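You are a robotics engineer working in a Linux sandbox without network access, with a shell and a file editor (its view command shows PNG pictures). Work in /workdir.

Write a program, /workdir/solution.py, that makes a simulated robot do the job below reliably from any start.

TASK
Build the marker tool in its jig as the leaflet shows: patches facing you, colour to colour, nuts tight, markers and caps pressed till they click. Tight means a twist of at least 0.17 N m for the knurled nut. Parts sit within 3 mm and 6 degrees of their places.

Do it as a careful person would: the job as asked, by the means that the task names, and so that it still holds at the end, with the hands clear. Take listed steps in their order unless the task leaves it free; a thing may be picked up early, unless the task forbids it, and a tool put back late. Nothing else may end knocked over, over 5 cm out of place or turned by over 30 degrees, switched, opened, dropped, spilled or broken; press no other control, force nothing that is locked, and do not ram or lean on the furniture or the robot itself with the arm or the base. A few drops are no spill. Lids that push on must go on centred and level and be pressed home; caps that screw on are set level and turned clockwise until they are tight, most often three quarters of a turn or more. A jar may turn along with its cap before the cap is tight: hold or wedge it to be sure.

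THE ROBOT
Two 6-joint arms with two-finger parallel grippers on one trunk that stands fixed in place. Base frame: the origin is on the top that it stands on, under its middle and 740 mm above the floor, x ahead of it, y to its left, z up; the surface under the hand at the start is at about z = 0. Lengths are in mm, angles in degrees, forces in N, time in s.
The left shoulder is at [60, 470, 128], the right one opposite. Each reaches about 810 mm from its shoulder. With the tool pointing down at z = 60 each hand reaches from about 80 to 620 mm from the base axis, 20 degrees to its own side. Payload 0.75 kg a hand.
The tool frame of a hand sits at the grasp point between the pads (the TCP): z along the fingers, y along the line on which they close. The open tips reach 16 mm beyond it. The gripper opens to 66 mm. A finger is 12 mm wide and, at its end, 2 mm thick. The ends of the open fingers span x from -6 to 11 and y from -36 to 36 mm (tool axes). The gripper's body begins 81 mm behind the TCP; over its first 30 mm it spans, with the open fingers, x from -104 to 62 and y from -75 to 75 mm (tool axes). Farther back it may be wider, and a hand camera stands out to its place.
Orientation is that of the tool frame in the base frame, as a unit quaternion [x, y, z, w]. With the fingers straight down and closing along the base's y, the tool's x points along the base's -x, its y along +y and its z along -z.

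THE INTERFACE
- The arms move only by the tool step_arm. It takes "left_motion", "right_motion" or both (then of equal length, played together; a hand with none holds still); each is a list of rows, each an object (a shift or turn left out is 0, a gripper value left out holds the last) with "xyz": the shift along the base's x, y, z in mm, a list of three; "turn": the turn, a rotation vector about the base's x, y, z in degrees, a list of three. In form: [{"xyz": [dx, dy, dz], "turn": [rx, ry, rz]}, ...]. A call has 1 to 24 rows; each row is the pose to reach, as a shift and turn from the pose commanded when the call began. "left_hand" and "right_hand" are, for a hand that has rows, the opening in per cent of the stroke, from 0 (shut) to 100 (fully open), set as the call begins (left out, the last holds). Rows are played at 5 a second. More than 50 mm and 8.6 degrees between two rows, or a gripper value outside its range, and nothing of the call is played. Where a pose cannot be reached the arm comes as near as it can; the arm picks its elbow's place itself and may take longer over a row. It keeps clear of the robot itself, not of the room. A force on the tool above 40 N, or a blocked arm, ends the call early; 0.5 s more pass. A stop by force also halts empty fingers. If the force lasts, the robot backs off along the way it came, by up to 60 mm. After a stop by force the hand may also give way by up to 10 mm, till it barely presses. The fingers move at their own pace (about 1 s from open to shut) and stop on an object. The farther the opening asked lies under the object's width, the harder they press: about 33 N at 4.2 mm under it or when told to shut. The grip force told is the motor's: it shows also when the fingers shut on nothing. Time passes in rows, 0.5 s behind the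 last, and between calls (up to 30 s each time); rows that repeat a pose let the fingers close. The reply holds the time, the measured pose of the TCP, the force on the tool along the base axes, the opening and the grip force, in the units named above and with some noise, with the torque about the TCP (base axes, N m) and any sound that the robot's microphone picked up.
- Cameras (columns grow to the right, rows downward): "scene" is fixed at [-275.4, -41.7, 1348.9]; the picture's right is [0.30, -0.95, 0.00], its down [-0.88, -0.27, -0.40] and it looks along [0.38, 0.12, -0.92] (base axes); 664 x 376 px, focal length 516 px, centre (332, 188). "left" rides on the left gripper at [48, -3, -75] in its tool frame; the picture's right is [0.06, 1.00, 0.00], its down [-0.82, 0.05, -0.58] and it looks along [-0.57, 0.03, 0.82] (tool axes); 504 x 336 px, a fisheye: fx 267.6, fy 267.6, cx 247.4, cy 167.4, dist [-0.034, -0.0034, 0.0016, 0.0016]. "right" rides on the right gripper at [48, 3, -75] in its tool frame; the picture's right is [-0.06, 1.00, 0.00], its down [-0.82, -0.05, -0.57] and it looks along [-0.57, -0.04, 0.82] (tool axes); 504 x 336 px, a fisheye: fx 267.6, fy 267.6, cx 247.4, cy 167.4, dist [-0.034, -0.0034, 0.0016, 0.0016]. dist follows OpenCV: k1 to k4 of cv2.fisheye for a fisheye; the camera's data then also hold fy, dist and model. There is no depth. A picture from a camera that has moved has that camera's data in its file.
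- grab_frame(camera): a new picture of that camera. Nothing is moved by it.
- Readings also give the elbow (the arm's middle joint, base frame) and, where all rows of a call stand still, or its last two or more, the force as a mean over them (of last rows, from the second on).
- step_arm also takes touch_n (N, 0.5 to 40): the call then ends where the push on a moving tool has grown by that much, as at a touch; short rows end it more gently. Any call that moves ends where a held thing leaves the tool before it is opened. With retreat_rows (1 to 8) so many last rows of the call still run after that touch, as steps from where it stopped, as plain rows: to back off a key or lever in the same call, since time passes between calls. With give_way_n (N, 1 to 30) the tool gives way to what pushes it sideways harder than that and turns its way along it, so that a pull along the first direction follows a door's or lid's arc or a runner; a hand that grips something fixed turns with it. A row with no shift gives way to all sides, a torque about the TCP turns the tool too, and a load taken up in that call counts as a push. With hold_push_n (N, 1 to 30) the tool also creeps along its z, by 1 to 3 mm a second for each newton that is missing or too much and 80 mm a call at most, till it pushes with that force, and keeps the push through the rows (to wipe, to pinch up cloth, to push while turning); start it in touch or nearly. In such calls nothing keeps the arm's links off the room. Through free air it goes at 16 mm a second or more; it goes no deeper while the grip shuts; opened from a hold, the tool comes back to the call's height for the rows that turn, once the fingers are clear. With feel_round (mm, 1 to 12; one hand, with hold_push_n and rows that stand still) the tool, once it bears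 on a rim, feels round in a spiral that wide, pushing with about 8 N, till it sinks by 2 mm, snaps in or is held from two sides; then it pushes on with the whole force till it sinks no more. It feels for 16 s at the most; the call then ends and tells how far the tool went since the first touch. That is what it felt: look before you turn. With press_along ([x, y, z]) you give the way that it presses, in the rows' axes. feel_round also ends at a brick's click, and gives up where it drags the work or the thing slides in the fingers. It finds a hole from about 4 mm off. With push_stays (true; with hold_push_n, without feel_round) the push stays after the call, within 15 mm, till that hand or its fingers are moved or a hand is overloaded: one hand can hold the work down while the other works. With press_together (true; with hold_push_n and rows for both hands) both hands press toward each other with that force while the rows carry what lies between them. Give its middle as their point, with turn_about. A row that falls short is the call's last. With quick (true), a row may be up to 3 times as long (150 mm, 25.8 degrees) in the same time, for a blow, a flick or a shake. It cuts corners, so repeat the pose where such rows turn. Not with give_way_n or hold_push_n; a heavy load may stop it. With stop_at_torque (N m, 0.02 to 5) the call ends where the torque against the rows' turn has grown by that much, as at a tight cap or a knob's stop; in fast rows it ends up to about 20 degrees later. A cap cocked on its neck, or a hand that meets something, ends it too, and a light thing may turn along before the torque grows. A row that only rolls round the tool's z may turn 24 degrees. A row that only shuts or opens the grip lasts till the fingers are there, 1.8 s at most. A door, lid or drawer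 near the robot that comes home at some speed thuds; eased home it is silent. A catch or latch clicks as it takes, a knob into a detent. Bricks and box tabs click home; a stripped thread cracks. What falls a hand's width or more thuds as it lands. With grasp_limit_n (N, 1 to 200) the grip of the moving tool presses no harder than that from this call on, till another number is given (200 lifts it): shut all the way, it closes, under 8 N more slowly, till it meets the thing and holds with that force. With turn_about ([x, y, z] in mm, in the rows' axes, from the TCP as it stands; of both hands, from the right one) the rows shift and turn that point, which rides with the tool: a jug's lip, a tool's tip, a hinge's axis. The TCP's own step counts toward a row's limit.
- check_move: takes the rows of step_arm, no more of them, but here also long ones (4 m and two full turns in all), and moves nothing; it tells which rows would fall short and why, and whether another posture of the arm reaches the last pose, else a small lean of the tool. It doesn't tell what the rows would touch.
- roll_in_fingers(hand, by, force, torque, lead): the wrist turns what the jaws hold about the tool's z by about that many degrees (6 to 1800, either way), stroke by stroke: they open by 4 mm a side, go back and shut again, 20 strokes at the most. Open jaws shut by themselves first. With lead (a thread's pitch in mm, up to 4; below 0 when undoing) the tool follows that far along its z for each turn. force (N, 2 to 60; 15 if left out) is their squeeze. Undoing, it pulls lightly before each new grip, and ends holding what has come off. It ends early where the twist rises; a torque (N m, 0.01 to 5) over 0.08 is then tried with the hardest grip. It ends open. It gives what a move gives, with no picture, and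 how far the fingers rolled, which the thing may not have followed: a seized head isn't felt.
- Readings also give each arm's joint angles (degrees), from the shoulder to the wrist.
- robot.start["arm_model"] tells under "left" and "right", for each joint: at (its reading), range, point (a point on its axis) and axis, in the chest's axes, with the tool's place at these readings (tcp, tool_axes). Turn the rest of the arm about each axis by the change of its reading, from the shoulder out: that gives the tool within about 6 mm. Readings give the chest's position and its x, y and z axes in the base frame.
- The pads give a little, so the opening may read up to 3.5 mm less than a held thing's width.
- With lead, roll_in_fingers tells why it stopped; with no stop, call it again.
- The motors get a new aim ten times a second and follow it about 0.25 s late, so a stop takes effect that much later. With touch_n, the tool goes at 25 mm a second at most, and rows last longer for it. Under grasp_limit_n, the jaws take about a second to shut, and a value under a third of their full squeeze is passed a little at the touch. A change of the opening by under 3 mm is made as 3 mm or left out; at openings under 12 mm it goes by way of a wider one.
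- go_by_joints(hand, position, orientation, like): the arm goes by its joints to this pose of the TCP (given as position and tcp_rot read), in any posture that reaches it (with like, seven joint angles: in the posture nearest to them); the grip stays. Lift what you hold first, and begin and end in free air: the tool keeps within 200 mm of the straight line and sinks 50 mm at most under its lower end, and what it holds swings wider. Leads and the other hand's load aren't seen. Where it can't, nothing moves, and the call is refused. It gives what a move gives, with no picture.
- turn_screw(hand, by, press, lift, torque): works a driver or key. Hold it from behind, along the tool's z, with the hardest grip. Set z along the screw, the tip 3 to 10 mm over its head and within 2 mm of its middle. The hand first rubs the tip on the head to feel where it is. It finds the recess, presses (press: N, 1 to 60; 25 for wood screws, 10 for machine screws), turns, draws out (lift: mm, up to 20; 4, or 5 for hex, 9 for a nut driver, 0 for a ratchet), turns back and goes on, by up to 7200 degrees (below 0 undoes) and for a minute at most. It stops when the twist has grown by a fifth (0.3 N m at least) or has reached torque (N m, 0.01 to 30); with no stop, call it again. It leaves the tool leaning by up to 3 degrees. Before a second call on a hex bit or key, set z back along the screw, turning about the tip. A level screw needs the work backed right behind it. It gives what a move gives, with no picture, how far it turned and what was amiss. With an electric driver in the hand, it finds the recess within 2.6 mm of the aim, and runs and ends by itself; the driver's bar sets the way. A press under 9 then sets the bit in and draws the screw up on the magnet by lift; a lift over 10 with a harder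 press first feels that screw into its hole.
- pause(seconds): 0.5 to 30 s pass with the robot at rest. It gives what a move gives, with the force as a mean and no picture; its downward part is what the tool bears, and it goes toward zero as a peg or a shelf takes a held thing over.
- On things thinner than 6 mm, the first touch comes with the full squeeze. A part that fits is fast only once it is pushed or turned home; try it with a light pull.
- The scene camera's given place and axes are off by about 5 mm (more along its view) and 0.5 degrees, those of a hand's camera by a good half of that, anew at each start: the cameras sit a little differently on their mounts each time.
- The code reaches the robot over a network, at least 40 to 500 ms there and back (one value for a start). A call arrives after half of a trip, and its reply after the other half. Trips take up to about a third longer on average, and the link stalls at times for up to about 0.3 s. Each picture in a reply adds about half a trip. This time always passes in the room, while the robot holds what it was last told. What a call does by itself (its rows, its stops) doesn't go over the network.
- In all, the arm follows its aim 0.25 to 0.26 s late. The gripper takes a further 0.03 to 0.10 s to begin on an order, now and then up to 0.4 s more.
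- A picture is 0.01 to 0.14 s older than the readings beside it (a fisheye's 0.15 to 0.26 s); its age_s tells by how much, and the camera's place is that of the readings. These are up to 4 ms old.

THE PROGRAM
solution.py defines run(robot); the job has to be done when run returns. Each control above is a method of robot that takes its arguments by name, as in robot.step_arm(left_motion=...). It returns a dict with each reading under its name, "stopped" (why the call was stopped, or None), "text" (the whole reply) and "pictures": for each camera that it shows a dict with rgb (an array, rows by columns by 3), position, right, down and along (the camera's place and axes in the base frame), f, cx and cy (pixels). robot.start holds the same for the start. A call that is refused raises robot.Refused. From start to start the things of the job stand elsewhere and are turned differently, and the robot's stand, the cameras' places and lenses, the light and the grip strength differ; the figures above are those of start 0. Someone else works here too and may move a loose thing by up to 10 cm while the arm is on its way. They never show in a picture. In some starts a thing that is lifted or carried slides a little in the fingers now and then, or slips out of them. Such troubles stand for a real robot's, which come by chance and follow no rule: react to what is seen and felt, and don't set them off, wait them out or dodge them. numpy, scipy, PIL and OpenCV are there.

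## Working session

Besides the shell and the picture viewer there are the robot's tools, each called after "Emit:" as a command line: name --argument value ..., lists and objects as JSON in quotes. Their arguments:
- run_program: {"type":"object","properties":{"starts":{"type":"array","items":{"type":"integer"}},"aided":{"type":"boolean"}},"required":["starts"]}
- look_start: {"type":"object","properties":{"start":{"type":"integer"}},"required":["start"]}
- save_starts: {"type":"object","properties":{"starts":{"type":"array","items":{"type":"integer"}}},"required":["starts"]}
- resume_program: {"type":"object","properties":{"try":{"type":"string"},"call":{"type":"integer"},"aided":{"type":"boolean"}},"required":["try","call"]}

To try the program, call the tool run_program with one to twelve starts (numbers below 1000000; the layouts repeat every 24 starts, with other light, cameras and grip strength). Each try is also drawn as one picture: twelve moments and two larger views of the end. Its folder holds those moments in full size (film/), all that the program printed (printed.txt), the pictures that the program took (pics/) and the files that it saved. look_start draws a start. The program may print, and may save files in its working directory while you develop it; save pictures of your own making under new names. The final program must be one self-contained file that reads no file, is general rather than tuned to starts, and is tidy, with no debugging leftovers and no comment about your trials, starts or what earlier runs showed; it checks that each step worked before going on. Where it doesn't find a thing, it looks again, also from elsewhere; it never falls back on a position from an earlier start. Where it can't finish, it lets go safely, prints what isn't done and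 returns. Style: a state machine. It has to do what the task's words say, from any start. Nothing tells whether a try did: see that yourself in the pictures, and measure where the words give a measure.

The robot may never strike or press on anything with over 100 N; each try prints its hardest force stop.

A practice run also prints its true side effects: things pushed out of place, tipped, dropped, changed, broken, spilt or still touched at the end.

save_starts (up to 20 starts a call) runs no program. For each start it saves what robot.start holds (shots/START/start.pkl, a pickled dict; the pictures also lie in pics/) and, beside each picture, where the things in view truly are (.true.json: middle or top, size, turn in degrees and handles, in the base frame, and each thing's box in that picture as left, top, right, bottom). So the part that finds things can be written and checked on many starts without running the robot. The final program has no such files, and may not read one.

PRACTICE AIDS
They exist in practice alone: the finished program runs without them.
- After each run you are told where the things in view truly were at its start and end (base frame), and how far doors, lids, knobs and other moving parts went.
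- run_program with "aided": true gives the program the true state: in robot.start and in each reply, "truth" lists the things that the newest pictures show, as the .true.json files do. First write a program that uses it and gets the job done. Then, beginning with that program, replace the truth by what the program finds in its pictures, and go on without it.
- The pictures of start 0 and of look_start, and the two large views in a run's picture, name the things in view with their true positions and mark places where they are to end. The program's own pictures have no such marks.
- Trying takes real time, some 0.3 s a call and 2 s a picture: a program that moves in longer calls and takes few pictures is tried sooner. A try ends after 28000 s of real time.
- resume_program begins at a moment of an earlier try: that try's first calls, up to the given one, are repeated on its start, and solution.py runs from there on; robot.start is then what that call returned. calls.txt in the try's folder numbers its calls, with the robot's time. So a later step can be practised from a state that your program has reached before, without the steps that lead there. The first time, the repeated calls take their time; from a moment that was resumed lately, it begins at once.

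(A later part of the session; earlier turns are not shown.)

Emit:
run_program --starts '[236,216,218,237,228,225,217,219]'

```text
start 236: the program ran to its end; ended at 445 s after 197 calls; force stops 0; side effects: none; picture: runs/064_start236/film.png
truly, at the start (base frame, mm): tool housing middle [330.0, 143.0, 49.0], turned -2.0 degrees; retaining plate middle [278.0, 410.0, 21.0], turned -92.0 degrees; coil spring middle [175.0, 538.0, 15.0], turned 35.0 degrees; orange plunger middle [63.0, 311.0, 25.0], turned 77.0 degrees; coil spring middle [235.0, 550.0, 15.0], turned 13.0 degrees; purple plunger middle [406.0, 472.0, 25.0], turned -58.0 degrees; coil spring middle [129.0, 183.0, 15.0], turned -171.0 degrees; teal plunger middle [372.0, 355.0, 25.0], turned -150.0 degrees; orange marker middle [341.0, -78.0, 69.0], turned 90.0 degrees; orange marker cap middle [77.0, -12.0, 8.0], turned -79.0 degrees; purple marker middle [340.0, -130.0, 69.0], turned 90.0 degrees; purple marker cap middle [401.0, 242.0, 8.0], turned -90.0 degrees; teal marker middle [341.0, -26.0, 69.0], turned 90.0 degrees; teal marker cap middle [135.0, 8.0, 8.0], turned 20.0 degrees; knurled nut middle [212.0, -45.0, 8.0], turned 133.0 degrees; knurled nut middle [402.0, -121.0, 8.0], turned 143.0 degrees
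truly, at the end (base frame, mm): tool housing middle [220.0, 165.0, 59.0], turned -90.0 degrees; retaining plate middle [278.0, 410.0, 21.0], turned -92.0 degrees; coil spring middle [185.0, 555.0, 10.0], turned 86.0 degrees; orange plunger middle [63.0, 311.0, 25.0], turned 77.0 degrees; purple plunger middle [406.0, 472.0, 25.0], turned -58.0 degrees; teal plunger middle [372.0, 355.0, 25.0], turned -150.0 degrees; orange marker middle [341.0, -78.0, 69.0], turned 90.0 degrees; orange marker cap middle [77.0, -12.0, 8.0], turned -79.0 degrees; purple marker middle [340.0, -130.0, 69.0], turned 90.0 degrees; purple marker cap middle [401.0, 242.0, 8.0], turned -90.0 degrees; teal marker middle [341.0, -26.0, 69.0], turned 90.0 degrees; teal marker cap middle [135.0, 8.0, 8.0], turned 20.0 degrees; knurled nut middle [212.0, -45.0, 8.0], turned 133.0 degrees; knurled nut middle [402.0, -121.0, 8.0], turned 143.0 degrees; contour slice middle [275.0, -360.0, 31.0], turned -91.0 degrees; contour slice middle [385.0, -360.0, 43.0], turned -89.0 degrees
3.6  6.3]
trouble: the spring does not go in
  hold [-0.53 -0.07 -0.11  0.    0.    0.  ] 0.62 19.0
  sink -0.3 [-0.68  0.2  -0.2  -0.    0.01 -0.15] [ 0.6 -1.   9.1]
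[137 t=278] spring
  inspect spring [232.74 552.6   15.  ] [0. 0. 1.] 2 0.65
spring left  cost 6.9 lean 12 40.4 40.4
  pick spring [ 0. -1.  0.  0.  0.  0.] 0.56
  pick spring [0.  0.4 0.  0.  0.  0. ] 0.66
  grip 19.0 [ 0.1  -0.45  1.59  0.52 -0.12 -0.03]
  hold [-0.73  0.12 -0.16  0.    0.    0.  ] 0.79 19.0
  hold [-1.18  0.26 -0.25  0.    0.    0.  ] 0.56 19.0
  drift [ 0.08 -0.77  0.69] 0.76
  anchor [-0.17  0.02 -0.06] 0.71
  anchor goal [ 0.49 -0.23  0.63] 4.93
  hold [-1.22  0.37 -0.26  0.    0.    0.  ] 0.54 19.0
  drift [ 0.09 -0.67  0.89] 0.75
  anchor [-0.25 -0.08  0.01] 0.71
  anchor goal [ 0.6  -0.16  0.89] 4.93
  aligned [-0.27  0.11  0.06] [0.87 0.37 0.35]
  enter 8.5 [-0.2  -0.21  8.9   1.63  0.77  0.3 ] [-2.1  4.6  0.5]
  sink 3.5 [-0.09  0.16  3.65 -0.05  0.   -0.11] [  4.3 -11.3   1.6]
  sink 0 [ 0.35 -0.89  0.22 -0.52 -0.19 -0.09] [ 0.5 -3.1  4.9]
  glints True
[171 t=339] spring
  inspect spring [182.  558.   10.2] [ 1.   -0.05  0.  ] 2 0.67
trouble: there is no way to take the spring
[177 t=356] spring
  inspect spring [182.  558.   10.2] [ 0.99 -0.1   0.  ] 1 0.67
trouble: there is no way to take the spring
[179 t=365] spring
  inspect spring [181.  559.   10.2] [ 1.   -0.05  0.  ] 1 0.66
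trouble: there is no way to take the spring
[181 t=374] spring
  inspect spring [182.  559.   10.2] [ 1.   -0.05  0.  ] 1 0.69
trouble: there is no way to take the spring
[183 t=382] spring
  inspect spring [182.  558.   10.2] [ 0.99 -0.1   0.  ] 1 0.68
trouble: there is no way to take the spring
[185 t=389] spring
  inspect spring [182.  559.   10.2] [1. 0. 0.] 1 0.65
trouble: there is no way to take the spring
[187 t=397] spring
  inspect spring [182.  559.   10.2] [ 0.99 -0.1   0.  ] 1 0.68
trouble: there is no way to take the spring
[189 t=406] spring
  inspect spring [182.  559.   10.2] [ 0.99 -0.1   0.  ] 1 0.67
trouble: there is no way to take the spring
[191 t=416] spring
  inspect spring [181.  558.   10.2] [ 0.99 -0.1   0.  ] 1 0.66
trouble: there is no way to take the spring
[193 t=426] spring
  inspect spring [182.  559.   10.2] [-0.99  0.16  0.  ] 1 0.7
trouble: there is no way to take the spring
not done: spring, teal plunger, purple plunger, orange plunger, plate, nut, nut, teal marker, purple marker, orange marker, teal cap, purple cap, orange cap
real 646 s cpu 147 s

start 216: the program ran to its end; ended at 1794 s after 818 calls; force stops 0; side effects: none; picture: runs/064_start216/film.png
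truly, at the start (base frame, mm): tool housing middle [371.0, 185.0, 49.0], turned -38.0 degrees; retaining plate middle [347.0, 407.0, 21.0], turned -103.0 degrees; coil spring middle [458.0, 439.0, 15.0], turned 84.0 degrees; orange plunger middle [114.0, 226.0, 25.0], turned -125.0 degrees; coil spring middle [138.0, 169.0, 15.0], turned 105.0 degrees; purple plunger middle [80.0, 184.0, 25.0], turned 4.0 degrees; coil spring middle [437.0, 308.0, 15.0], turned 117.0 degrees; teal plunger middle [196.0, 422.0, 25.0], turned -99.0 degrees; orange marker middle [393.0, -55.0, 69.0], turned 83.0 degrees; orange marker cap middle [153.0, 15.0, 8.0], turned 56.0 degrees; purple marker middle [386.0, -107.0, 69.0], turned 83.0 degrees; purple marker cap middle [212.0, 181.0, 18.0], turned -14.0 degrees; teal marker middle [399.0, -4.0, 69.0], turned 83.0 degrees; teal marker cap middle [62.0, -86.0, 8.0], turned -102.0 degrees; knurled nut middle [238.0, -160.0, 8.0], turned -166.0 degrees; knurled nut middle [366.0, -189.0, 8.0], turned -94.0 degrees
truly, at the end (base frame, mm): tool housing middle [220.0, 165.0, 59.0], turned -90.0 degrees; retaining plate middle [220.0, 164.0, 95.0], turned 90.0 degrees; orange plunger middle [220.0, 194.0, 81.0], turned -123.0 degrees; purple plunger middle [220.0, 164.0, 81.0], turned 33.0 degrees; teal plunger middle [220.0, 135.0, 81.0], turned -169.0 degrees; orange marker middle [220.0, 194.0, 127.0], turned 31.0 degrees; orange marker cap middle [220.0, 194.0, 175.0], turned 75.0 degrees; purple marker middle [220.0, 164.0, 127.0], turned -15.0 degrees; purple marker cap middle [220.0, 165.0, 175.0], turned 2.0 degrees; teal marker middle [220.0, 135.0, 127.0], turned 76.0 degrees; teal marker cap middle [220.0, 135.0,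 175.0], turned 32.0 degrees; knurled nut middle [220.0, 99.0, 108.0], turned 134.0 degrees; knurled nut middle [220.0, 231.0, 108.0], turned -32.0 degrees; contour slice middle [275.0, -360.0, 31.0], turned -91.0 degrees; peg board middle [317.0, 414.0, 10.0], turned -103.0 degrees; contour slice middle [385.0, -360.0, 43.0], turned -89.0 degrees
an 100 35.2 35.2
  pick orange cap [-0.27  0.51  0.13  0.39 -0.26  0.01] 1.11
  pick orange cap [-0.05  0.17  0.23  0.02 -0.01 -0.14] 1.06
  grip 14.3 [-0.31  0.36  0.23 -0.28  0.07 -0.02]
  hold [-0.95 -0.08 -0.02  0.04  0.47 -0.21] 0.76 14.3
  hold [-0.74 -0.12 -0.26 -0.02  0.02  0.12] 0.6 14.3
  sink -0.3 [ 0.23 -0.14  0.66  0.1  -0.2   0.02] [ 0.  -0.9  8.1]
[757 t=1669] orange cap
  inspect orange cap [363.1  159.39   7.75] [-0.02  1.    0.  ] 2 0.66
orange cap left  cost 13.7 lean 55 35.2 35.2
  pick orange cap [ 0.33 -0.26  0.37 -0.01 -0.   -0.75] 1.02
  pick orange cap [-0.03  0.02  0.27 -0.02  0.   -0.01] 1.06
  grip 14.3 [ 0.44 -0.55 -0.42  0.16 -0.03  0.19]
  hold [-1.52 -0.18 -0.28  0.04 -0.65 -0.05] 0.78 14.3
  hold [-1.39 -0.12  1.05  0.02 -1.36 -0.03] 0.65 14.3
  anchor [-0.01 -0.03  1.52] 0.61
  anchor goal [-0.01  0.01 -0.  ] 4.03
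  hold [ 0.06 -0.05 -0.56  0.12 -0.17 -0.17] 0.59 14.3
  anchor [0.08 0.07 1.66] 0.61
  anchor goal [ 0.01 -0.1  -0.  ] 4.54
  aligned [-0.05 -0.31  0.6 ] [ 0.44 -0.16 -0.44]
  enter 13 [ 0.59 -3.45 20.21 -0.16  1.27  0.01] [-4.8  3.9  8.8]
trouble: the orange cap does not go in
  hold [-1.4  -0.1   1.04 -0.02 -1.37  0.05] 0.68 14.3
  anchor [-0.01 -0.47  1.53] 0.62
  anchor goal [-0.38  0.25 -0.  ] 4.09
  hold [-0.65  0.03  0.18 -0.01 -0.85  0.02] 0.57 14.3
  anchor [ 0.06 -0.6   1.46] 0.67
  anchor goal [-0.55  0.25 -0.  ] 4.42
  aligned [-0.11 -0.3   1.19] [ 0.21  0.38 -0.56]
  enter 13 [ 1.17 -4.45 20.03 -0.43  1.79 -0.17] [-5.9  4.3  8.4]
trouble: the orange cap does not go in
  hold [-1.41 -0.08  1.05 -0.05 -1.38  0.08] 0.68 14.3
  anchor [ 0.   -0.56  1.59] 0.62
  anchor goal [ 0.02  1.14 -0.  ] 4.02
  hold [-0.41  0.02 -0.06  0.05 -0.63 -0.07] 0.55 14.3
  anchor [ 0.09 -0.72  1.36] 0.67
  anchor goal [-0.14  1.14 -0.  ] 4.32
  aligned [-0.08 -0.25  0.34] [ 0.54  0.53 -0.18]
  enter 13 [ 1.03 -0.36 12.66  1.4   1.89 -0.35] [-3.   1.9  1.5]
  sink 8 [ 0.27  0.46  8.34  0.04 -0.12 -0.01] [ 7.  -4.5  1.6]
  sink 4 [-0.22 -0.02  4.29 -0.05 -0.03 -0.03] [0.2 1.3 4.8]
  sink -1 [-0.2  -0.66  0.45 -0.25 -0.05  0.09] [1.3 0.5 6.5]
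  press 10 [-0.61 -1.82 -0.18 -0.51  0.33  0.31] [ 0.26  0.8  12.27] None
  press 16 [-1.23 -1.35 -0.47 -0.38  0.81  0.22] [-2.24  2.03 16.19] None
  HEARD snap
  press 22 [-0.91 -1.02 -1.39 -0.32  1.02  0.3 ] [-1.44  3.31 20.57] None
  drift [-0.96 -0.3   0.35] 0.64
  check [ 0.71  0.73 -0.17 -0.18  0.02  0.  ] 0.65
[817 t=1787] orange cap
the marker tool is built
real 1360 s cpu 163 s

start 218: the program ran to its end; ended at 1694 s after 922 calls; force stops 0; side effects: none; picture: runs/064_start218/film.png
truly, at the start (base frame, mm): tool housing middle [402.0, 161.0, 49.0], turned 169.0 degrees; retaining plate middle [393.0, 430.0, 21.0], turned -67.0 degrees; coil spring middle [171.0, 155.0, 15.0], turned 155.0 degrees; orange plunger middle [528.0, 539.0, 25.0], turned 155.0 degrees; coil spring middle [173.0, 358.0, 15.0], turned 122.0 degrees; purple plunger middle [120.0, 267.0, 25.0], turned 130.0 degrees; coil spring middle [516.0, 466.0, 15.0], turned 14.0 degrees; teal plunger middle [439.0, 243.0, 25.0], turned -77.0 degrees; orange marker middle [405.0, -19.0, 69.0], turned 96.0 degrees; orange marker cap middle [258.0, -62.0, 8.0], turned 118.0 degrees; purple marker middle [411.0, -70.0, 69.0], turned 96.0 degrees; purple marker cap middle [308.0, 66.0, 8.0], turned -36.0 degrees; teal marker middle [399.0, 33.0, 69.0], turned 96.0 degrees; teal marker cap middle [105.0, 3.0, 8.0], turned 72.0 degrees; knurled nut middle [204.0, 58.0, 8.0], turned -116.0 degrees; knurled nut middle [430.0, -145.0, 8.0], turned 127.0 degrees
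truly, at the end (base frame, mm): tool housing middle [270.0, 214.0, 59.0], turned -90.0 degrees; retaining plate middle [270.0, 215.0, 95.0], turned -90.0 degrees; orange plunger middle [271.0, 245.0, 81.0], turned 70.0 degrees; purple plunger middle [271.0, 215.0, 81.0], turned 118.0 degrees; teal plunger middle [270.0, 184.0, 81.0], turned -133.0 degrees; orange marker middle [271.0, 245.0, 127.0], turned 76.0 degrees; orange marker cap middle [271.0, 245.0, 175.0], turned 60.0 degrees; purple marker middle [271.0, 215.0, 127.0], turned 60.0 degrees; purple marker cap middle [271.0, 215.0, 175.0], turned 121.0 degrees; teal marker middle [270.0, 184.0, 127.0], turned 91.0 degrees; teal marker cap middle [270.0, 184.0, 175.0], turned -135.0 degrees; knurled nut middle [270.0, 149.0, 108.0], turned -136.0 degrees; knurled nut middle [270.0, 281.0, 108.0], turned -88.0 degrees; peg board middle [364.0, 418.0, 10.0], turned -67.0 degrees; clamp bar middle [368.0, -541.0, 8.0], turned -91.0 degrees; contour slice middle [325.0, -310.0, 31.0], turned -91.0 degrees
.    0.01] 0.76 48.2
  sink -0.3 [ 0.51  0.07  2.26  0.09 -0.18 -0.09] [ 0.3  2.6 14.3]
[848 t=1552] purple cap
  inspect purple cap [121.16 159.65   7.77] [-0.01 -1.    0.  ] 2 0.98
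purple cap left  cost 12.5 lean 55 35.2 35.2
  pick purple cap [-0.38 -0.17  0.84  0.18 -0.    0.35] 1.05
  pick purple cap [-0.09 -0.1   0.5   0.16 -0.   -0.01] 1.05
  grip 14.3 [-0.89  0.13  0.5  -0.03  0.16  0.15]
  hold [-0.22 -0.03 -0.34  0.08 -0.38 -0.11] 0.78 14.3
  hold [-0.06  0.05 -0.25  0.04 -0.35 -0.06] 0.65 14.3
  anchor [-0.08  0.34  0.8 ] 0.51
  anchor goal [ 0.34  0.02 -0.  ] 4.72
  hold [-0.07  0.18 -0.24 -0.03 -0.35  0.05] 0.61 14.3
  anchor [-0.08  0.46  0.88] 0.5
  anchor goal [ 0.45 -0.01 -0.  ] 4.72
  aligned [ 0.11 -0.25  0.83] [ 0.48 -0.06 -0.47]
  enter 13 [ 0.78 -0.55 13.04  0.91  1.36 -0.71] [-3.9  0.7  0.8]
  sink 8 [-0.27  0.47  7.03 -0.03 -0.04 -0.24] [ 9.1 -2.8  0.2]
  sink 4 [-1.69 -0.78  4.12 -0.19  0.03 -0.16] [1.3 1.7 5. ]
  sink -1 [ 0.56 -0.99  0.12 -0.4   0.16 -0.1 ] [2.9 1.6 6.8]
  press 10 [ 0.54 -1.31 -0.25 -0.61  0.46  0.23] [ 1.81 -0.28 14.16] None
  HEARD snap
  press 16 [ 0.25 -1.25 -1.46 -0.53  0.72  0.74] [ 1.67  2.38 17.58] None
  drift [ 0.46 -0.5   0.3 ] 0.67
  check [ 0.07 -0.05 -0.72 -0.27  0.14 -0.  ] 0.58
[880 t=1609] purple cap
  inspect orange cap [254.05 -65.68   7.52] [ 0.46 -0.89  0.02] 2 0.77
orange cap left  cost 14.5 lean 55 35.2 35.2
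  pick orange cap [-0.34  0.22  0.44  0.77  0.4  -0.26] 1.01
  pick orange cap [-0.05 -0.02  0.    0.06  0.03 -0.02] 1.06
  grip 14.6 [-0.08  0.34 -0.38  0.31  0.21 -0.01]
  hold [-0.66  0.27 -0.22 -0.15 -0.56  0.21] 0.83 14.6
  hold [-0.66  0.3  -0.11 -0.21 -0.5   0.3 ] 0.67 14.6
  anchor [0.01 0.48 0.57] 0.52
  anchor goal [ 0.43 -0.23 -0.  ] 4.48
  hold [-0.36  0.52 -0.46 -0.34 -0.25  0.49] 0.64 14.6
  anchor [-0.14  0.71  1.16] 0.61
  anchor goal [ 0.71 -0.19 -0.  ] 4.48
  aligned [-0.14  0.12  0.27] [-0.17 -0.27 -0.9 ]
  enter 13 [ 0.97 -0.66 13.59  0.21  1.27 -0.94] [-4.   1.9  0.5]
  sink 8 [ 0.13  0.09  9.49  0.1  -0.03 -0.03] [ 9.2 -1.6 -0.2]
  sink 4 [ 0.62 -0.56  4.86 -0.03 -0.18 -0.19] [1.4 0.8 4.8]
  sink -1 [ 0.81 -1.05  0.45 -0.22 -0.13 -0.19] [-0.1  3.6  6.6]
  press 10 [ 1.06 -1.74  0.   -0.5   0.18  0.1 ] [ 0.75  0.41 13.07] None
  HEARD snap
  press 16 [ 0.6  -1.72 -1.29 -0.47  0.55  0.06] [-1.21  1.39 16.62] None
  drift [-0.31  0.19 -0.17] 0.57
  check [ 0.95  0.62  0.02 -0.21  0.24 -0.  ] 0.59
[921 t=1689] orange cap
the marker tool is built
real 1282 s cpu 187 s

start 237: the program ran to its end; ended at 1812 s after 888 calls; force stops 0; side effects: none; picture: runs/064_start237/film.png
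truly, at the start (base frame, mm): tool housing middle [306.0, 169.0, 49.0], turned 122.0 degrees; retaining plate middle [296.0, 405.0, 21.0], turned -90.0 degrees; coil spring middle [154.0, 188.0, 10.0], turned 86.0 degrees; orange plunger middle [356.0, 486.0, 25.0], turned 37.0 degrees; purple plunger middle [365.0, 425.0, 25.0], turned -79.0 degrees; coil spring middle [360.0, 315.0, 15.0], turned 29.0 degrees; teal plunger middle [77.0, 281.0, 25.0], turned 57.0 degrees; orange marker middle [319.0, -90.0, 69.0], turned 55.0 degrees; orange marker cap middle [362.0, 37.0, 8.0], turned -123.0 degrees; purple marker middle [289.0, -132.0, 69.0], turned 55.0 degrees; purple marker cap middle [98.0, 190.0, 8.0], turned 141.0 degrees; teal marker middle [349.0, -48.0, 69.0], turned 55.0 degrees; teal marker cap middle [264.0, -194.0, 8.0], turned 22.0 degrees; knurled nut middle [113.0, 87.0, 8.0], turned 63.0 degrees; knurled nut middle [76.0, -57.0, 8.0], turned -175.0 degrees; contour slice middle [385.0, -360.0, 43.0], turned -89.0 degrees
truly, at the end (base frame, mm): tool housing middle [220.0, 165.0, 59.0], turned -90.0 degrees; retaining plate middle [220.0, 165.0, 95.0], turned -90.0 degrees; orange plunger middle [220.0, 195.0, 81.0], turned -22.0 degrees; purple plunger middle [220.0, 165.0, 81.0], turned -120.0 degrees; teal plunger middle [220.0, 135.0, 81.0], turned 59.0 degrees; orange marker middle [220.0, 195.0, 127.0], turned 1.0 degrees; orange marker cap middle [220.0, 195.0, 175.0], turned 134.0 degrees; purple marker middle [220.0, 165.0, 127.0], turned 1.0 degrees; purple marker cap middle [220.0, 165.0, 175.0], turned -105.0 degrees; teal marker middle [220.0, 135.0, 127.0], turned 76.0 degrees; teal marker cap middle [220.0, 135.0, 175.0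], turned 104.0 degrees; knurled nut middle [220.0, 99.0, 108.0], turned -20.0 degrees; knurled nut middle [220.0, 231.0, 108.0], turned 72.0 degrees; contour slice middle [275.0, -360.0, 31.0], turned -91.0 degrees; peg board middle [265.0, 405.0, 10.0], turned -90.0 degrees; contour slice middle [385.0, -360.0, 43.0], turned -89.0 degrees
] 0.66 14.4
  anchor [-0.01 -0.88  1.49] 0.47
  anchor goal [-0.88  0.2  -0.  ] 3.97
  hold [-0.11  0.3   0.34 -0.01 -0.62  0.01] 0.63 14.4
  anchor [ 0.02 -0.61  1.84] 0.48
  anchor goal [-0.61  0.1  -0.  ] 4.3
  aligned [ 0.38 -0.17 -0.06] [ 0.14  0.27 -0.71]
  enter 13 [ 1.23 -0.9  12.73  0.82  1.27 -0.99] [-4.5  3.2  0.3]
  sink 8 [-0.47 -0.28  8.46 -0.01 -0.11  0.04] [ 8.  -4.5 -0.5]
  sink 4 [ 0.49 -0.23  4.16 -0.04 -0.06  0.09] [-0.4 -1.1  3.9]
  sink -1 [ 0.39 -0.79  0.27 -0.1   0.09  0.19] [1.7 0.8 5.6]
  press 10 [-0.11 -2.13 -0.33 -0.69  0.36  0.36] [ 1.32  0.9  13.57] None
  HEARD snap
  press 16 [-0.52 -1.79 -1.46 -0.48  0.51  0.36] [-1.76  1.15 16.02] None
  drift [ 0.07  4.26 -1.19] 0.69
  check [-0.39  0.14  1.99 -0.21 -0.11 -0.  ] 0.56
[827 t=1687] purple cap
  inspect orange cap [363.91  38.18   9.03] [ 0.84 -0.54  0.01] 2 0.87
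orange cap left aside cost 5.0 lean 100 35.2 35.2
  pick orange cap [ 0.15 -0.37 -0.16  0.25  0.38 -0.59] 0.8
  pick orange cap [-0.01  0.34  0.65  0.17  0.26 -0.15] 0.82
  grip 14.4 [ 0.04 -0.19  0.61  0.11  0.16 -0.14]
  hold [ 0.48 -0.16  0.18 -0.07  0.02 -0.4 ] 0.66 14.4
  hold [ 0.53 -0.19  0.11 -0.07  0.07 -0.41] 0.7 14.4
  sink -0.3 [ 0.25 -0.31  0.39 -0.   -0.01 -0.  ] [ 0.7 -2.1  6.6]
[851 t=1740] orange cap
  inspect orange cap [139.96 -22.66   7.83] [ 1.   -0.    0.01] 2 0.94
orange cap left  cost 14.9 lean 55 35.2 35.2
  pick orange cap [ 0.09 -0.2   0.11  0.    0.09  0.22] 0.92
  pick orange cap [-0.25  0.11 -0.15 -0.    0.22  0.01] 0.93
  grip 14.1 [ 0.32 -0.42  0.71  0.46 -0.01 -0.21]
  hold [-0.41  0.21  0.25 -0.17 -0.78  0.22] 0.83 14.1
  hold [-0.41  0.36  0.5  -0.27 -0.66  0.38] 0.72 14.1
  anchor [ 0.04 -1.23  2.14] 0.48
  anchor goal [-1.12  0.51 -0.  ] 3.97
  hold [-0.15  0.48  0.22 -0.2  -0.6   0.28] 0.68 14.1
  anchor [ 0.05 -1.    2.42] 0.54
  anchor goal [-0.91  0.37 -0.  ] 3.97
  aligned [-0.26  0.   -0.28] [ 0.03  0.09 -0.61]
  enter 13 [ 1.09 -0.58 12.03  0.7   1.43 -0.62] [-5.3  1.8 -0.1]
  sink 8 [ 0.8   0.24  7.14 -0.04 -0.05 -0.26] [ 8.2 -3.1 -0.4]
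  sink 4 [ 0.34 -0.01  4.23 -0.1  -0.37 -0.17] [ 3.  -1.7  3. ]
  sink -1 [-0.16 -0.68  0.18 -0.28 -0.06  0.14] [1.2 0.8 5.8]
  press 10 [-0.75 -2.11 -0.34 -0.54  0.81  0.58] [ 0.23  0.31 12.97] None
  HEARD snap
  press 16 [-0.45 -2.21 -1.34 -0.54  0.81  0.58] [-1.34  0.87 16.15] None
  drift [-0.35  0.15 -0.1 ] 0.55
  check [-0.46  0.64  0.14 -0.2   0.09 -0.  ] 0.74
[887 t=1806] orange cap
the marker tool is built
real 1386 s cpu 173 s

start 228: the program ran to its end; ended at 1673 s after 940 calls; force stops 0; side effects: none; picture: runs/064_start228/film.png
truly, at the start (base frame, mm): tool housing middle [334.0, 108.0, 49.0], turned -87.0 degrees; retaining plate middle [251.0, 372.0, 21.0], turned -95.0 degrees; coil spring middle [181.0, 501.0, 15.0], turned -14.0 degrees; orange plunger middle [416.0, 8.0, 25.0], turned -58.0 degrees; coil spring middle [228.0, 206.0, 25.0], turned -110.0 degrees; purple plunger middle [374.0, 276.0, 25.0], turned 12.0 degrees; coil spring middle [314.0, 228.0, 15.0], turned -117.0 degrees; teal plunger middle [388.0, 552.0, 25.0], turned -152.0 degrees; orange marker middle [324.0, -116.0, 69.0], turned 93.0 degrees; orange marker cap middle [298.0, -175.0, 16.0], turned -88.0 degrees; purple marker middle [326.0, -168.0, 69.0], turned 93.0 degrees; purple marker cap middle [417.0, 80.0, 8.0], turned 29.0 degrees; teal marker middle [321.0, -64.0, 69.0], turned 93.0 degrees; teal marker cap middle [117.0, -127.0, 8.0], turned 169.0 degrees; knurled nut middle [430.0, -106.0, 8.0], turned 143.0 degrees; knurled nut middle [489.0, -152.0, 8.0], turned -85.0 degrees
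truly, at the end (base frame, mm): tool housing middle [220.0, 165.0, 59.0], turned -90.0 degrees; retaining plate middle [220.0, 164.0, 95.0], turned -90.0 degrees; orange plunger middle [220.0, 194.0, 81.0], turned -104.0 degrees; purple plunger middle [219.0, 164.0, 81.0], turned -44.0 degrees; teal plunger middle [219.0, 134.0, 81.0], turned 178.0 degrees; orange marker middle [220.0, 194.0, 127.0], turned 45.0 degrees; orange marker cap middle [220.0, 194.0, 175.0], turned 76.0 degrees; purple marker middle [219.0, 164.0, 127.0], turned -13.0 degrees; purple marker cap middle [219.0, 164.0, 175.0], turned 89.0 degrees; teal marker middle [219.0, 134.0, 127.0], turned 91.0 degrees; teal marker cap middle [219.0, 134.0, 175.0], turned 1.0 degrees; knurled nut middle [219.0, 231.0, 108.0], turned 106.0 degrees; knurled nut middle [220.0, 99.0, 108.0], turned -146.0 degrees; contour slice middle [275.0, -360.0, 31.0], turned -91.0 degrees; contour slice middle [385.0, -360.0, 43.0], turned -89.0 degrees; peg board middle [220.0, 375.0, 10.0], turned -95.0 degrees
-0.1  -0.37 -0.24  0.16] [ 0.7 -0.2  6.6]
  press 10 [-0.86 -1.13 -0.58 -0.51  0.69  0.33] [-2.95  0.79 11.2 ] None
  press 16 [-0.87 -1.74 -0.82 -0.66  0.96  0.47] [-1.18  0.71 17.15] None
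  HEARD snap
  press 22 [ 0.24 -1.24 -1.62 -0.66  1.03  0.62] [-1.69  0.5  20.51] None
  drift [ 0.63  1.71 -1.45] 0.52
  check [ 0.29 -0.13  1.54 -0.15  0.11 -0.  ] 0.65
[864 t=1537] purple cap
  inspect orange cap [ 299.52 -172.68   13.34] [-0.07  1.    0.02] 2 0.71
orange cap right aside cost 8.8 lean 90 66 66
  pick orange cap [-1.18  0.7   2.16 -1.08 -0.04 -0.64] 0.93
  pick orange cap [-0.06  0.16  0.08  0.26  0.02  0.06] 0.9
  grip 48.4 [ 0.92 -0.26  0.59  0.47  0.28 -0.12]
  hold [-0.38 -0.01 -1.56 -1.09 -0.    1.39] 0.77 48.4
  hold [-0.3  -0.01 -1.62 -1.04 -0.    1.4 ] 0.76 48.4
  sink -0.3 [-0.46 -0.11  1.87  0.16 -0.04 -0.05] [-2.4 -4.5  6.7]
[888 t=1585] orange cap
  inspect orange cap [140.22 -19.81   6.94] [1.   0.02 0.  ] 2 0.97
orange cap left  cost 14.8 lean 55 35.2 35.2
  pick orange cap [ 0.03  0.59  0.41 -0.    0.   -0.15] 1.04
  pick orange cap [-0.21 -0.15 -0.33 -0.    0.12  0.04] 1.05
  grip 14.3 [ 0.08  0.27  0.42  0.15 -0.04 -0.06]
  hold [-0.51  0.56 -0.8  -0.34 -0.1   0.49] 0.78 14.3
  hold [-0.41  0.52 -0.76 -0.35  0.02  0.5 ] 0.66 14.3
  anchor [0.02 1.26 1.85] 0.62
  anchor goal [ 1.12 -0.62 -0.  ] 4.04
  hold [-0.25  0.61 -0.93 -0.38  0.07  0.54] 0.62 14.3
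  anchor [-0.01  1.55  2.48] 0.62
  anchor goal [ 1.4  -0.74 -0.  ] 4.04
  aligned [-0.09  0.13 -0.45] [-0.14  0.27 -0.46]
  enter 13 [ 1.66 -2.94 19.38 -0.72  1.38  0.12] [-4.2  4.9  9.6]
trouble: the orange cap does not go in
  hold [-0.39  0.53 -0.78 -0.37  0.04  0.52] 0.66 14.3
  anchor [-0.02  1.14  1.7 ] 0.62
  anchor goal [ 1.02 -0.54 -0.  ] 3.92
  hold [-0.33  0.55 -0.82 -0.33  0.02  0.47] 0.63 14.3
  anchor [0.   1.   2.09] 0.55
  anchor goal [ 0.89 -0.48 -0.  ] 4.22
  aligned [-0.15  0.22  0.36] [ 0.38  0.34 -0.13]
  enter 13 [ 1.03 -0.13 12.33  1.16  1.78 -0.05] [-5.   2.4  0.1]
  sink 8 [-0.03  0.61  7.04  0.03 -0.07  0.11] [ 8.7 -5.2 -0.3]
  sink 4 [-0.33  0.43  3.97 -0.16 -0.07  0.07] [0.2 1.2 3.6]
  sink -1 [ 0.25 -0.83  0.31 -0.33  0.19  0.15] [-1.2  0.8  6.7]
  press 10 [-0.58 -2.42 -0.65 -0.72  0.74  0.31] [ 1.99 -0.63 14.89] None
  HEARD snap
  press 16 [-0.55 -1.94 -1.47 -0.56  0.89  0.49] [-1.53  1.72 15.26] None
  drift [-0.05 -0.75  0.56] 0.54
  check [ 1.34  0.21 -0.22 -0.11  0.1   0.  ] 0.68
[939 t=1668] orange cap
the marker tool is built
real 1431 s cpu 218 s

start 225: the program ran to its end; ended at 1558 s after 930 calls; force stops 0; side effects: none; picture: runs/064_start225/film.png
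truly, at the start (base frame, mm): tool housing middle [297.0, 197.0, 50.0], turned -170.0 degrees; retaining plate middle [362.0, 357.0, 21.0], turned -85.0 degrees; coil spring middle [471.0, 394.0, 15.0], turned -152.0 degrees; orange plunger middle [373.0, 111.0, 25.0], turned -126.0 degrees; coil spring middle [210.0, 297.0, 10.0], turned 175.0 degrees; purple plunger middle [532.0, 439.0, 25.0], turned 92.0 degrees; coil spring middle [199.0, 17.0, 15.0], turned -132.0 degrees; teal plunger middle [264.0, 535.0, 25.0], turned 165.0 degrees; orange marker middle [364.0, -85.0, 69.0], turned 98.0 degrees; orange marker cap middle [122.0, -114.0, 8.0], turned -155.0 degrees; purple marker middle [371.0, -137.0, 69.0], turned 98.0 degrees; purple marker cap middle [483.0, -212.0, 8.0], turned 40.0 degrees; teal marker middle [357.0, -34.0, 69.0], turned 98.0 degrees; teal marker cap middle [331.0, 51.0, 8.0], turned -81.0 degrees; knurled nut middle [283.0, 119.0, 8.0], turned 53.0 degrees; knurled nut middle [89.0, 56.0, 8.0], turned 158.0 degrees
truly, at the end (base frame, mm): tool housing middle [220.0, 165.0, 59.0], turned -90.0 degrees; retaining plate middle [220.0, 165.0, 95.0], turned -90.0 degrees; orange plunger middle [220.0, 194.0, 81.0], turned -164.0 degrees; purple plunger middle [220.0, 164.0, 81.0], turned -59.0 degrees; teal plunger middle [220.0, 135.0, 81.0], turned 135.0 degrees; orange marker middle [220.0, 194.0, 127.0], turned 42.0 degrees; orange marker cap middle [220.0, 194.0, 175.0], turned 45.0 degrees; purple marker middle [220.0, 164.0, 127.0], turned 4.0 degrees; purple marker cap middle [220.0, 164.0, 175.0], turned 75.0 degrees; teal marker middle [220.0, 135.0, 127.0], turned 104.0 degrees; teal marker cap middle [220.0, 135.0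, 175.0], turned -168.0 degrees; knurled nut middle [220.0, 99.0, 108.0], turned -91.0 degrees; knurled nut middle [220.0, 231.0, 108.0], turned 45.0 degrees; contour slice middle [275.0, -360.0, 31.0], turned -91.0 degrees; contour slice middle [385.0, -360.0, 43.0], turned -89.0 degrees; peg board middle [331.0, 355.0, 10.0], turned -85.0 degrees
06 -0.   -0.09] [0.8 0.7 3.3]
[858 t=1453] orange cap
  inspect orange cap [139.32 -18.46   7.48] [ 1.   -0.01  0.01] 2 1.05
orange cap left  cost 14.0 lean 55 35.2 35.2
  pick orange cap [ 0.2  -0.53 -0.18  0.    0.26 -0.09] 1.04
  pick orange cap [-0.16  0.09 -0.46  0.    0.19  0.03] 1.1
  grip 14.4 [-0.25 -0.05 -0.43  0.18  0.16 -0.04]
  hold [ 0.1   0.22 -0.27 -0.17 -0.02  0.24] 0.78 14.4
  hold [ 0.17  0.24 -0.21 -0.21  0.08  0.3 ] 0.64 14.4
  anchor [ 0.04 -0.28  3.58] 0.57
  anchor goal [ 0.52  0.09 -0.  ] 4.01
  hold [ 0.23  0.3  -0.29 -0.27  0.13  0.39] 0.58 14.4
  anchor [0.19 0.   3.57] 0.54
  anchor goal [ 0.71 -0.2  -0.  ] 4.02
  aligned [-0.06  0.21  0.38] [ 0.14  0.48 -0.48]
  enter 13 [ 0.59 -3.66 20.05 -0.53  1.75 -0.3 ] [-5.6  2.3  8.5]
trouble: the orange cap does not go in
  hold [ 0.19  0.27 -0.25 -0.25  0.12  0.36] 0.65 14.4
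  anchor [ 0.05 -0.58  3.55] 0.55
  anchor goal [-1.35  0.28 -0.  ] 4.04
  hold [ 0.2   0.33 -0.25 -0.28  0.1   0.4 ] 0.59 14.4
  anchor [ 0.21 -0.32  3.88] 0.5
  anchor goal [-1.19 -0.04 -0.  ] 4.46
  aligned [0.21 0.09 0.49] [-0.07  0.26 -0.45]
  enter 13 [ 1.13 -3.89 19.95 -0.75  1.46 -0.19] [-4.6  1.2  9.1]
trouble: the orange cap does not go in
  hold [ 0.15  0.29 -0.2  -0.26  0.05  0.37] 0.63 14.4
  anchor [ 0.04 -0.78  3.31] 0.56
  anchor goal [ 0.25  1.99 -0.  ] 4.13
  hold [ 0.21  0.27 -0.26 -0.23  0.07  0.33] 0.58 14.4
  anchor [ 0.15 -0.5   2.53] 0.57
  anchor goal [ 0.42  1.76 -0.  ] 4.46
  aligned [ 0.14 -0.17 -0.05] [ 0.12  0.59 -0.13]
  enter 13 [ 0.89 -3.85 20.24 -0.67  1.89  0.29] [-5.4  1.5  7.9]
trouble: the orange cap does not go in
  hold [ 0.16  0.28 -0.2  -0.26  0.07  0.37] 0.65 14.4
  anchor [ 0.03 -0.64  3.59] 0.55
  anchor goal [-1.52 -1.35 -0.  ] 3.58
  hold [ 0.09  0.17 -0.11 -0.18 -0.04  0.26] 0.57 14.4
  anchor [ 0.25 -0.39  3.83] 0.54
  anchor goal [-1.43 -1.69 -0.  ] 3.89
  aligned [-0.01  0.43  0.47] [ 0.28  0.52 -0.52]
  enter 13 [ 1.37 -0.62 12.52  0.86  2.07 -0.56] [-4.3  1.6  0.3]
  sink 8 [ 0.25 -0.24  8.95  0.03  0.13 -0.01] [ 8.2 -3.6  0.8]
  sink 4 [ 1.03 -1.2   4.44 -0.11 -0.14 -0.05] [0.6 1.1 3.6]
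  sink -1 [-0.27 -2.08  0.97 -0.54  0.26  0.07] [ 2.1 -0.8  8.4]
  press 10 [-0.06 -2.34  0.68 -0.61  0.28  0.26] [ 1.06  0.93 12.94] None
  HEARD snap
  press 16 [-0.01 -2.14 -0.63 -0.48  0.47  0.13] [-4.3   2.36 14.62] None
  drift [-1.82 -3.32  1.  ] 0.58
  check [-0.27  0.6  -0.24 -0.1   0.54 -0.  ] 0.59
[929 t=1553] orange cap
the marker tool is built
real 1310 s cpu 173 s

start 217: the program ran to its end; ended at 2074 s after 1003 calls; force stops 0; side effects: none; picture: runs/064_start217/film.png
truly, at the start (base frame, mm): tool housing middle [350.0, 177.0, 49.0], turned 102.0 degrees; retaining plate middle [346.0, 405.0, 21.0], turned -90.0 degrees; coil spring middle [199.0, 491.0, 15.0], turned 166.0 degrees; orange plunger middle [416.0, 440.0, 25.0], turned -72.0 degrees; coil spring middle [417.0, 301.0, 15.0], turned 154.0 degrees; purple plunger middle [486.0, 471.0, 25.0], turned 17.0 degrees; coil spring middle [488.0, 198.0, 15.0], turned 161.0 degrees; teal plunger middle [427.0, 366.0, 25.0], turned -158.0 degrees; orange marker middle [341.0, -85.0, 69.0], turned 103.0 degrees; orange marker cap middle [131.0, -10.0, 8.0], turned 113.0 degrees; purple marker middle [353.0, -135.0, 69.0], turned 103.0 degrees; purple marker cap middle [358.0, 53.0, 8.0], turned 179.0 degrees; teal marker middle [329.0, -34.0, 69.0], turned 103.0 degrees; teal marker cap middle [277.0, 179.0, 18.0], turned -86.0 degrees; knurled nut middle [439.0, -31.0, 8.0], turned 172.0 degrees; knurled nut middle [489.0, -46.0, 8.0], turned -167.0 degrees
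truly, at the end (base frame, mm): tool housing middle [270.0, 164.0, 59.0], turned -90.0 degrees; retaining plate middle [270.0, 165.0, 95.0], turned -90.0 degrees; orange plunger middle [270.0, 195.0, 81.0], turned -162.0 degrees; orange marker middle [340.0, -80.0, 69.0], turned 103.0 degrees; orange marker cap middle [131.0, -10.0, 8.0], turned 113.0 degrees; purple marker middle [270.0, 164.0, 127.0], turned 1.0 degrees; purple marker cap middle [358.0, 53.0, 8.0], turned 179.0 degrees; teal marker middle [270.0, 134.0, 127.0], turned 106.0 degrees; teal marker cap middle [122.0, 120.0, 8.0], turned 180.0 degrees; knurled nut middle [270.0, 231.0, 108.0], turned -152.0 degrees; knurled nut middle [270.0, 99.0, 108.0], turned -98.0 degrees; contour slice middle [325.0, -360.0, 31.0], turned -91.0 degrees; peg board middle [315.0, 405.0, 10.0], turned -90.0 degrees; contour slice middle [435.0, -360.0, 43.0], turned -89.0 degrees; clamp bar middle [368.0, -591.0, 8.0], turned -91.0 degrees; contour slice middle [325.0, -308.0, 33.0], turned -93.0 degrees
10.4
  drift [0.8  0.23 1.19] 0.82
  anchor [-0.11 -0.2  -0.28] 0.72
  anchor goal [-0.01 -0.12  0.91] 2.01
  hold [ 0.55  0.44 -0.36 -0.34  0.44  0.19] 0.53 10.4
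  drift [0.9  0.46 1.3 ] 0.85
  anchor [-0.24 -0.23 -0.24] 0.71
  anchor goal [0.09 0.2  1.07] 4.11
  aligned [-0.21  0.17 -0.25] [ 0.84  0.32 -0.14]
  enter 33 [ 0.95 -1.85 39.63  0.58  0.42  0.07] [-6.7  6.8  8.2]
trouble: the orange marker does not go in
  hold [-0.26  0.51 -0.01 -0.37 -0.08  0.19] 0.6 10.4
  drift [0.96 0.44 1.04] 0.83
  anchor [-0.17 -0.24 -0.2 ] 0.74
  anchor goal [0.66 2.47 0.85] 4.18
  hold [ 1.07  0.42 -0.65 -0.32  0.8   0.19] 0.57 10.4
  drift [0.92 0.17 1.14] 0.84
  anchor [-0.21 -0.28 -0.15] 0.7
  anchor goal [0.6  2.21 1.01] 4.49
  aligned [-0.03  0.25  0.14] [ 0.83  0.63 -0.4 ]
  enter 33 [-0.09 -1.75 39.75  0.59  0.82 -0.46] [-3.3  4.5  9.7]
trouble: the orange marker does not go in
  hold [-0.14  0.48 -0.09 -0.37 -0.    0.19] 0.6 10.4
  drift [0.77 0.36 1.13] 0.83
  anchor [ 0.   -0.37 -0.23] 0.73
  anchor goal [ 0.61 -1.58  0.91] 4.32
  hold [ 0.57  0.34 -0.43 -0.29  0.51  0.16] 0.59 10.4
  drift [0.86 0.3  1.17] 0.85
  anchor [-0.24 -0.29 -0.36] 0.73
  anchor goal [ 0.79 -1.41  0.82] 4.41
  aligned [-0.28  0.12  0.03] [0.73 0.43 0.09]
  enter 33 [ 0.64 -1.08 40.02  0.66  0.31  0.11] [-5.4  5.2  8.6]
trouble: the orange marker does not go in
  hold [ 0.52  0.44 -0.36 -0.33  0.53  0.18] 0.57 10.4
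  drift [0.75 0.38 1.03] 0.82
  anchor [-0.1  -0.43 -0.24] 0.75
  anchor goal [-0.33  1.1   0.8 ] 4.19
  hold [ 0.83  0.32 -0.53 -0.26  0.74  0.16] 0.54 10.4
  drift [0.86 0.3  1.06] 0.84
  anchor [-0.2  -0.38 -0.28] 0.71
  anchor goal [-0.17  1.08  0.79] 4.37
  aligned [-0.02 -0.06  0.53] [0.45 0.65 0.11]
  enter 33 [ 0.87 -1.75 40.22  0.38  0.72  0.25] [-6.8  8.   9.3]
trouble: the orange marker does not go in
  hold [ 0.36  0.36 -0.32 -0.27  0.44  0.15] 0.6 10.4
  drift [0.9  0.12 1.13] 0.84
  anchor [-0.32 -0.34 -0.25] 0.72
  anchor goal [ 1.36 -0.24  0.89] 4.29
  hold [ 0.62  0.35 -0.42 -0.26  0.61  0.15] 0.55 10.4
  drift [1.03 0.41 1.29] 0.85
  anchor [-0.24 -0.36 -0.3 ] 0.72
  anchor goal [ 1.49 -0.07  0.99] 4.35
  aligned [ 0.31 -0.22 -0.18] [0.73 0.12 0.43]
  enter 33 [ 1.66 -1.22 39.78  0.58 -0.04  0.62] [-3.7  5.9  8.4]
trouble: the orange marker does not go in
  hold [-0.54  0.59  0.15 -0.43 -0.01  0.22] 0.52 10.4
  sink -0.3 [-0.47 -0.38 -0.06 -0.1  -0.12 -0.06] [-7.  13.1 -0.6]
not done: orange marker, teal cap, purple cap, orange cap
real 1466 s cpu 222 s

start 219: the program ran to its end; ended at 1508 s after 839 calls; force stops 0; side effects: none; picture: runs/064_start219/film.png
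truly, at the start (base frame, mm): tool housing middle [405.0, 240.0, 49.0], turned 66.0 degrees; retaining plate middle [346.0, 455.0, 21.0], turned -90.0 degrees; coil spring middle [108.0, 318.0, 15.0], turned -109.0 degrees; orange plunger middle [439.0, 446.0, 25.0], turned 24.0 degrees; coil spring middle [205.0, 583.0, 15.0], turned 71.0 degrees; purple plunger middle [410.0, 391.0, 25.0], turned 24.0 degrees; coil spring middle [216.0, 464.0, 15.0], turned -175.0 degrees; teal plunger middle [528.0, 526.0, 25.0], turned -178.0 degrees; orange marker middle [346.0, -59.0, 69.0], turned 88.0 degrees; orange marker cap middle [272.0, 186.0, 18.0], turned -166.0 degrees; purple marker middle [345.0, -111.0, 69.0], turned 88.0 degrees; purple marker cap middle [377.0, 111.0, 8.0], turned -145.0 degrees; teal marker middle [348.0, -8.0, 69.0], turned 88.0 degrees; teal marker cap middle [164.0, 208.0, 8.0], turned 63.0 degrees; knurled nut middle [182.0, 82.0, 8.0], turned 176.0 degrees; knurled nut middle [414.0, 3.0, 8.0], turned 62.0 degrees
truly, at the end (base frame, mm): tool housing middle [270.0, 215.0, 59.0], turned -90.0 degrees; retaining plate middle [271.0, 214.0, 95.0], turned -90.0 degrees; orange plunger middle [270.0, 244.0, 81.0], turned -76.0 degrees; purple plunger middle [270.0, 214.0, 81.0], turned -94.0 degrees; teal plunger middle [270.0, 185.0, 81.0], turned 98.0 degrees; orange marker middle [270.0, 244.0, 127.0], turned 93.0 degrees; orange marker cap middle [270.0, 244.0, 175.0], turned 165.0 degrees; purple marker middle [270.0, 214.0, 127.0], turned 46.0 degrees; purple marker cap middle [270.0, 214.0, 175.0], turned 121.0 degrees; teal marker middle [270.0, 185.0, 127.0], turned 105.0 degrees; teal marker cap middle [270.0, 185.0, 175.0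], turned -85.0 degrees; knurled nut middle [270.0, 281.0, 108.0], turned -175.0 degrees; knurled nut middle [270.0, 149.0, 108.0], turned -91.0 degrees; peg board middle [315.0, 455.0, 10.0], turned -90.0 degrees; clamp bar middle [368.0, -541.0, 8.0], turned -91.0 degrees; contour slice middle [325.0, -310.0, 31.0], turned -91.0 degrees
0.56 -0.  ] 4.51
  aligned [-0.07  0.45  0.09] [-0.19  0.45 -0.55]
  enter 13 [ 0.9   1.68 12.23  0.75  1.72 -0.34] [-4.8  2.7 -3.1]
  sink 8 [ 0.09  0.52  8.44 -0.08 -0.09  0.01] [ 6.8 -2.2  2.3]
  sink 4 [-0.18 -0.11  5.13  0.2  -0.04 -0.14] [1.3 1.6 5.2]
  sink -1 [ 0.75  0.38 -0.75 -0.09  0.06  0.07] [1.3 1.9 4. ]
  press 10 [ 0.49  0.25 -1.14 -0.29  0.82  0.67] [-1.36  2.59 10.03] None
  press 16 [ 0.61  0.26 -1.39 -0.27  0.69  0.75] [-1.87  4.14 15.43] None
  HEARD snap
  press 22 [ 0.25  0.18 -2.48 -0.31  0.82  0.68] [ 0.78  3.28 21.15] None
  drift [-0.96  0.17  0.06] 0.39
  check [-2.36 -0.11 -0.83 -0.08 -0.04  0.  ] 0.67
[778 t=1401] purple cap
  inspect orange cap [136.71  -0.08   7.38] [ 1.    0.01 -0.  ] 2 0.0
trouble: the orange cap is not where it was thought to be
[784 t=1417] orange cap
  found orange cap [205.86  10.94   7.99]
[792 t=1428] orange cap
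  inspect orange cap [205.82  10.71   7.78] [-0.97 -0.26  0.01] 2 1.05
orange cap left  cost 15.8 lean 65 35.2 35.2
  pick orange cap [-0.35  0.15 -0.34  0.15 -0.55  0.06] 1.14
  pick orange cap [-0.03  0.09  0.09  0.03 -0.13  0.03] 1.14
  grip 14.7 [ 0.35 -0.09 -0.01 -0.17  0.17  0.08]
  hold [ 0.25  1.14 -0.06 -0.51  0.18  1.09] 0.76 14.7
  hold [ 0.43  0.89 -0.2  -0.33  0.28  0.68] 0.63 14.7
  anchor [-0.02 -0.58  2.05] 0.49
  anchor goal [-0.41  0.41 -0.  ] 3.8
  hold [ 0.42  0.87 -0.17 -0.3   0.22  0.63] 0.6 14.7
  anchor [ 0.   -0.98  1.76] 0.47
  anchor goal [-0.71  0.67 -0.  ] 4.07
  aligned [0.08 0.31 0.66] [-0.3   0.08 -0.18]
  enter 13 [ 0.   -1.83 19.08 -1.03  1.56 -0.02] [-6.7  3.8  8.6]
trouble: the orange cap does not go in
  hold [ 0.45  0.82 -0.23 -0.34  0.25  0.7 ] 0.59 14.7
  anchor [ 0.   -1.    1.55] 0.53
  anchor goal [-0.75  0.67 -0.  ] 3.66
  hold [ 0.49  0.85 -0.29 -0.25  0.21  0.53] 0.61 14.7
  anchor [-0.07 -0.32  3.5 ] 0.37
  anchor goal [-0.18  0.27 -0.  ] 3.9
  aligned [-0.07  0.36 -0.18] [0.54 0.85 0.01]
  enter 13 [ 1.01  0.44 12.65  0.87  2.36  0.03] [-3.7  1.7  1.5]
  sink 8 [ 0.49  0.11  7.8   0.03  0.18 -0.04] [ 9.9 -3.  -0.2]
  sink 4 [-0.37  0.5   3.99  0.06 -0.07 -0.06] [1.  0.3 3.3]
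  sink -1 [-0.    0.02 -0.04 -0.01 -0.08 -0.09] [2.8 0.5 4.6]
  press 10 [ 0.48 -1.4  -0.49 -0.54  0.48  0.2 ] [-1.03  0.47 12.08] None
  HEARD snap
  press 16 [ 0.44 -1.89 -1.76 -0.79  0.77  0.24] [ 0.66  0.11 16.47] None
  drift [ 0.09 -5.28  0.24] 0.2
  check [-0.19  0.91 -0.31 -0.37 -0.22  0.  ] 0.62
[838 t=1502] orange cap
the marker tool is built
real 1268 s cpu 166 s
```

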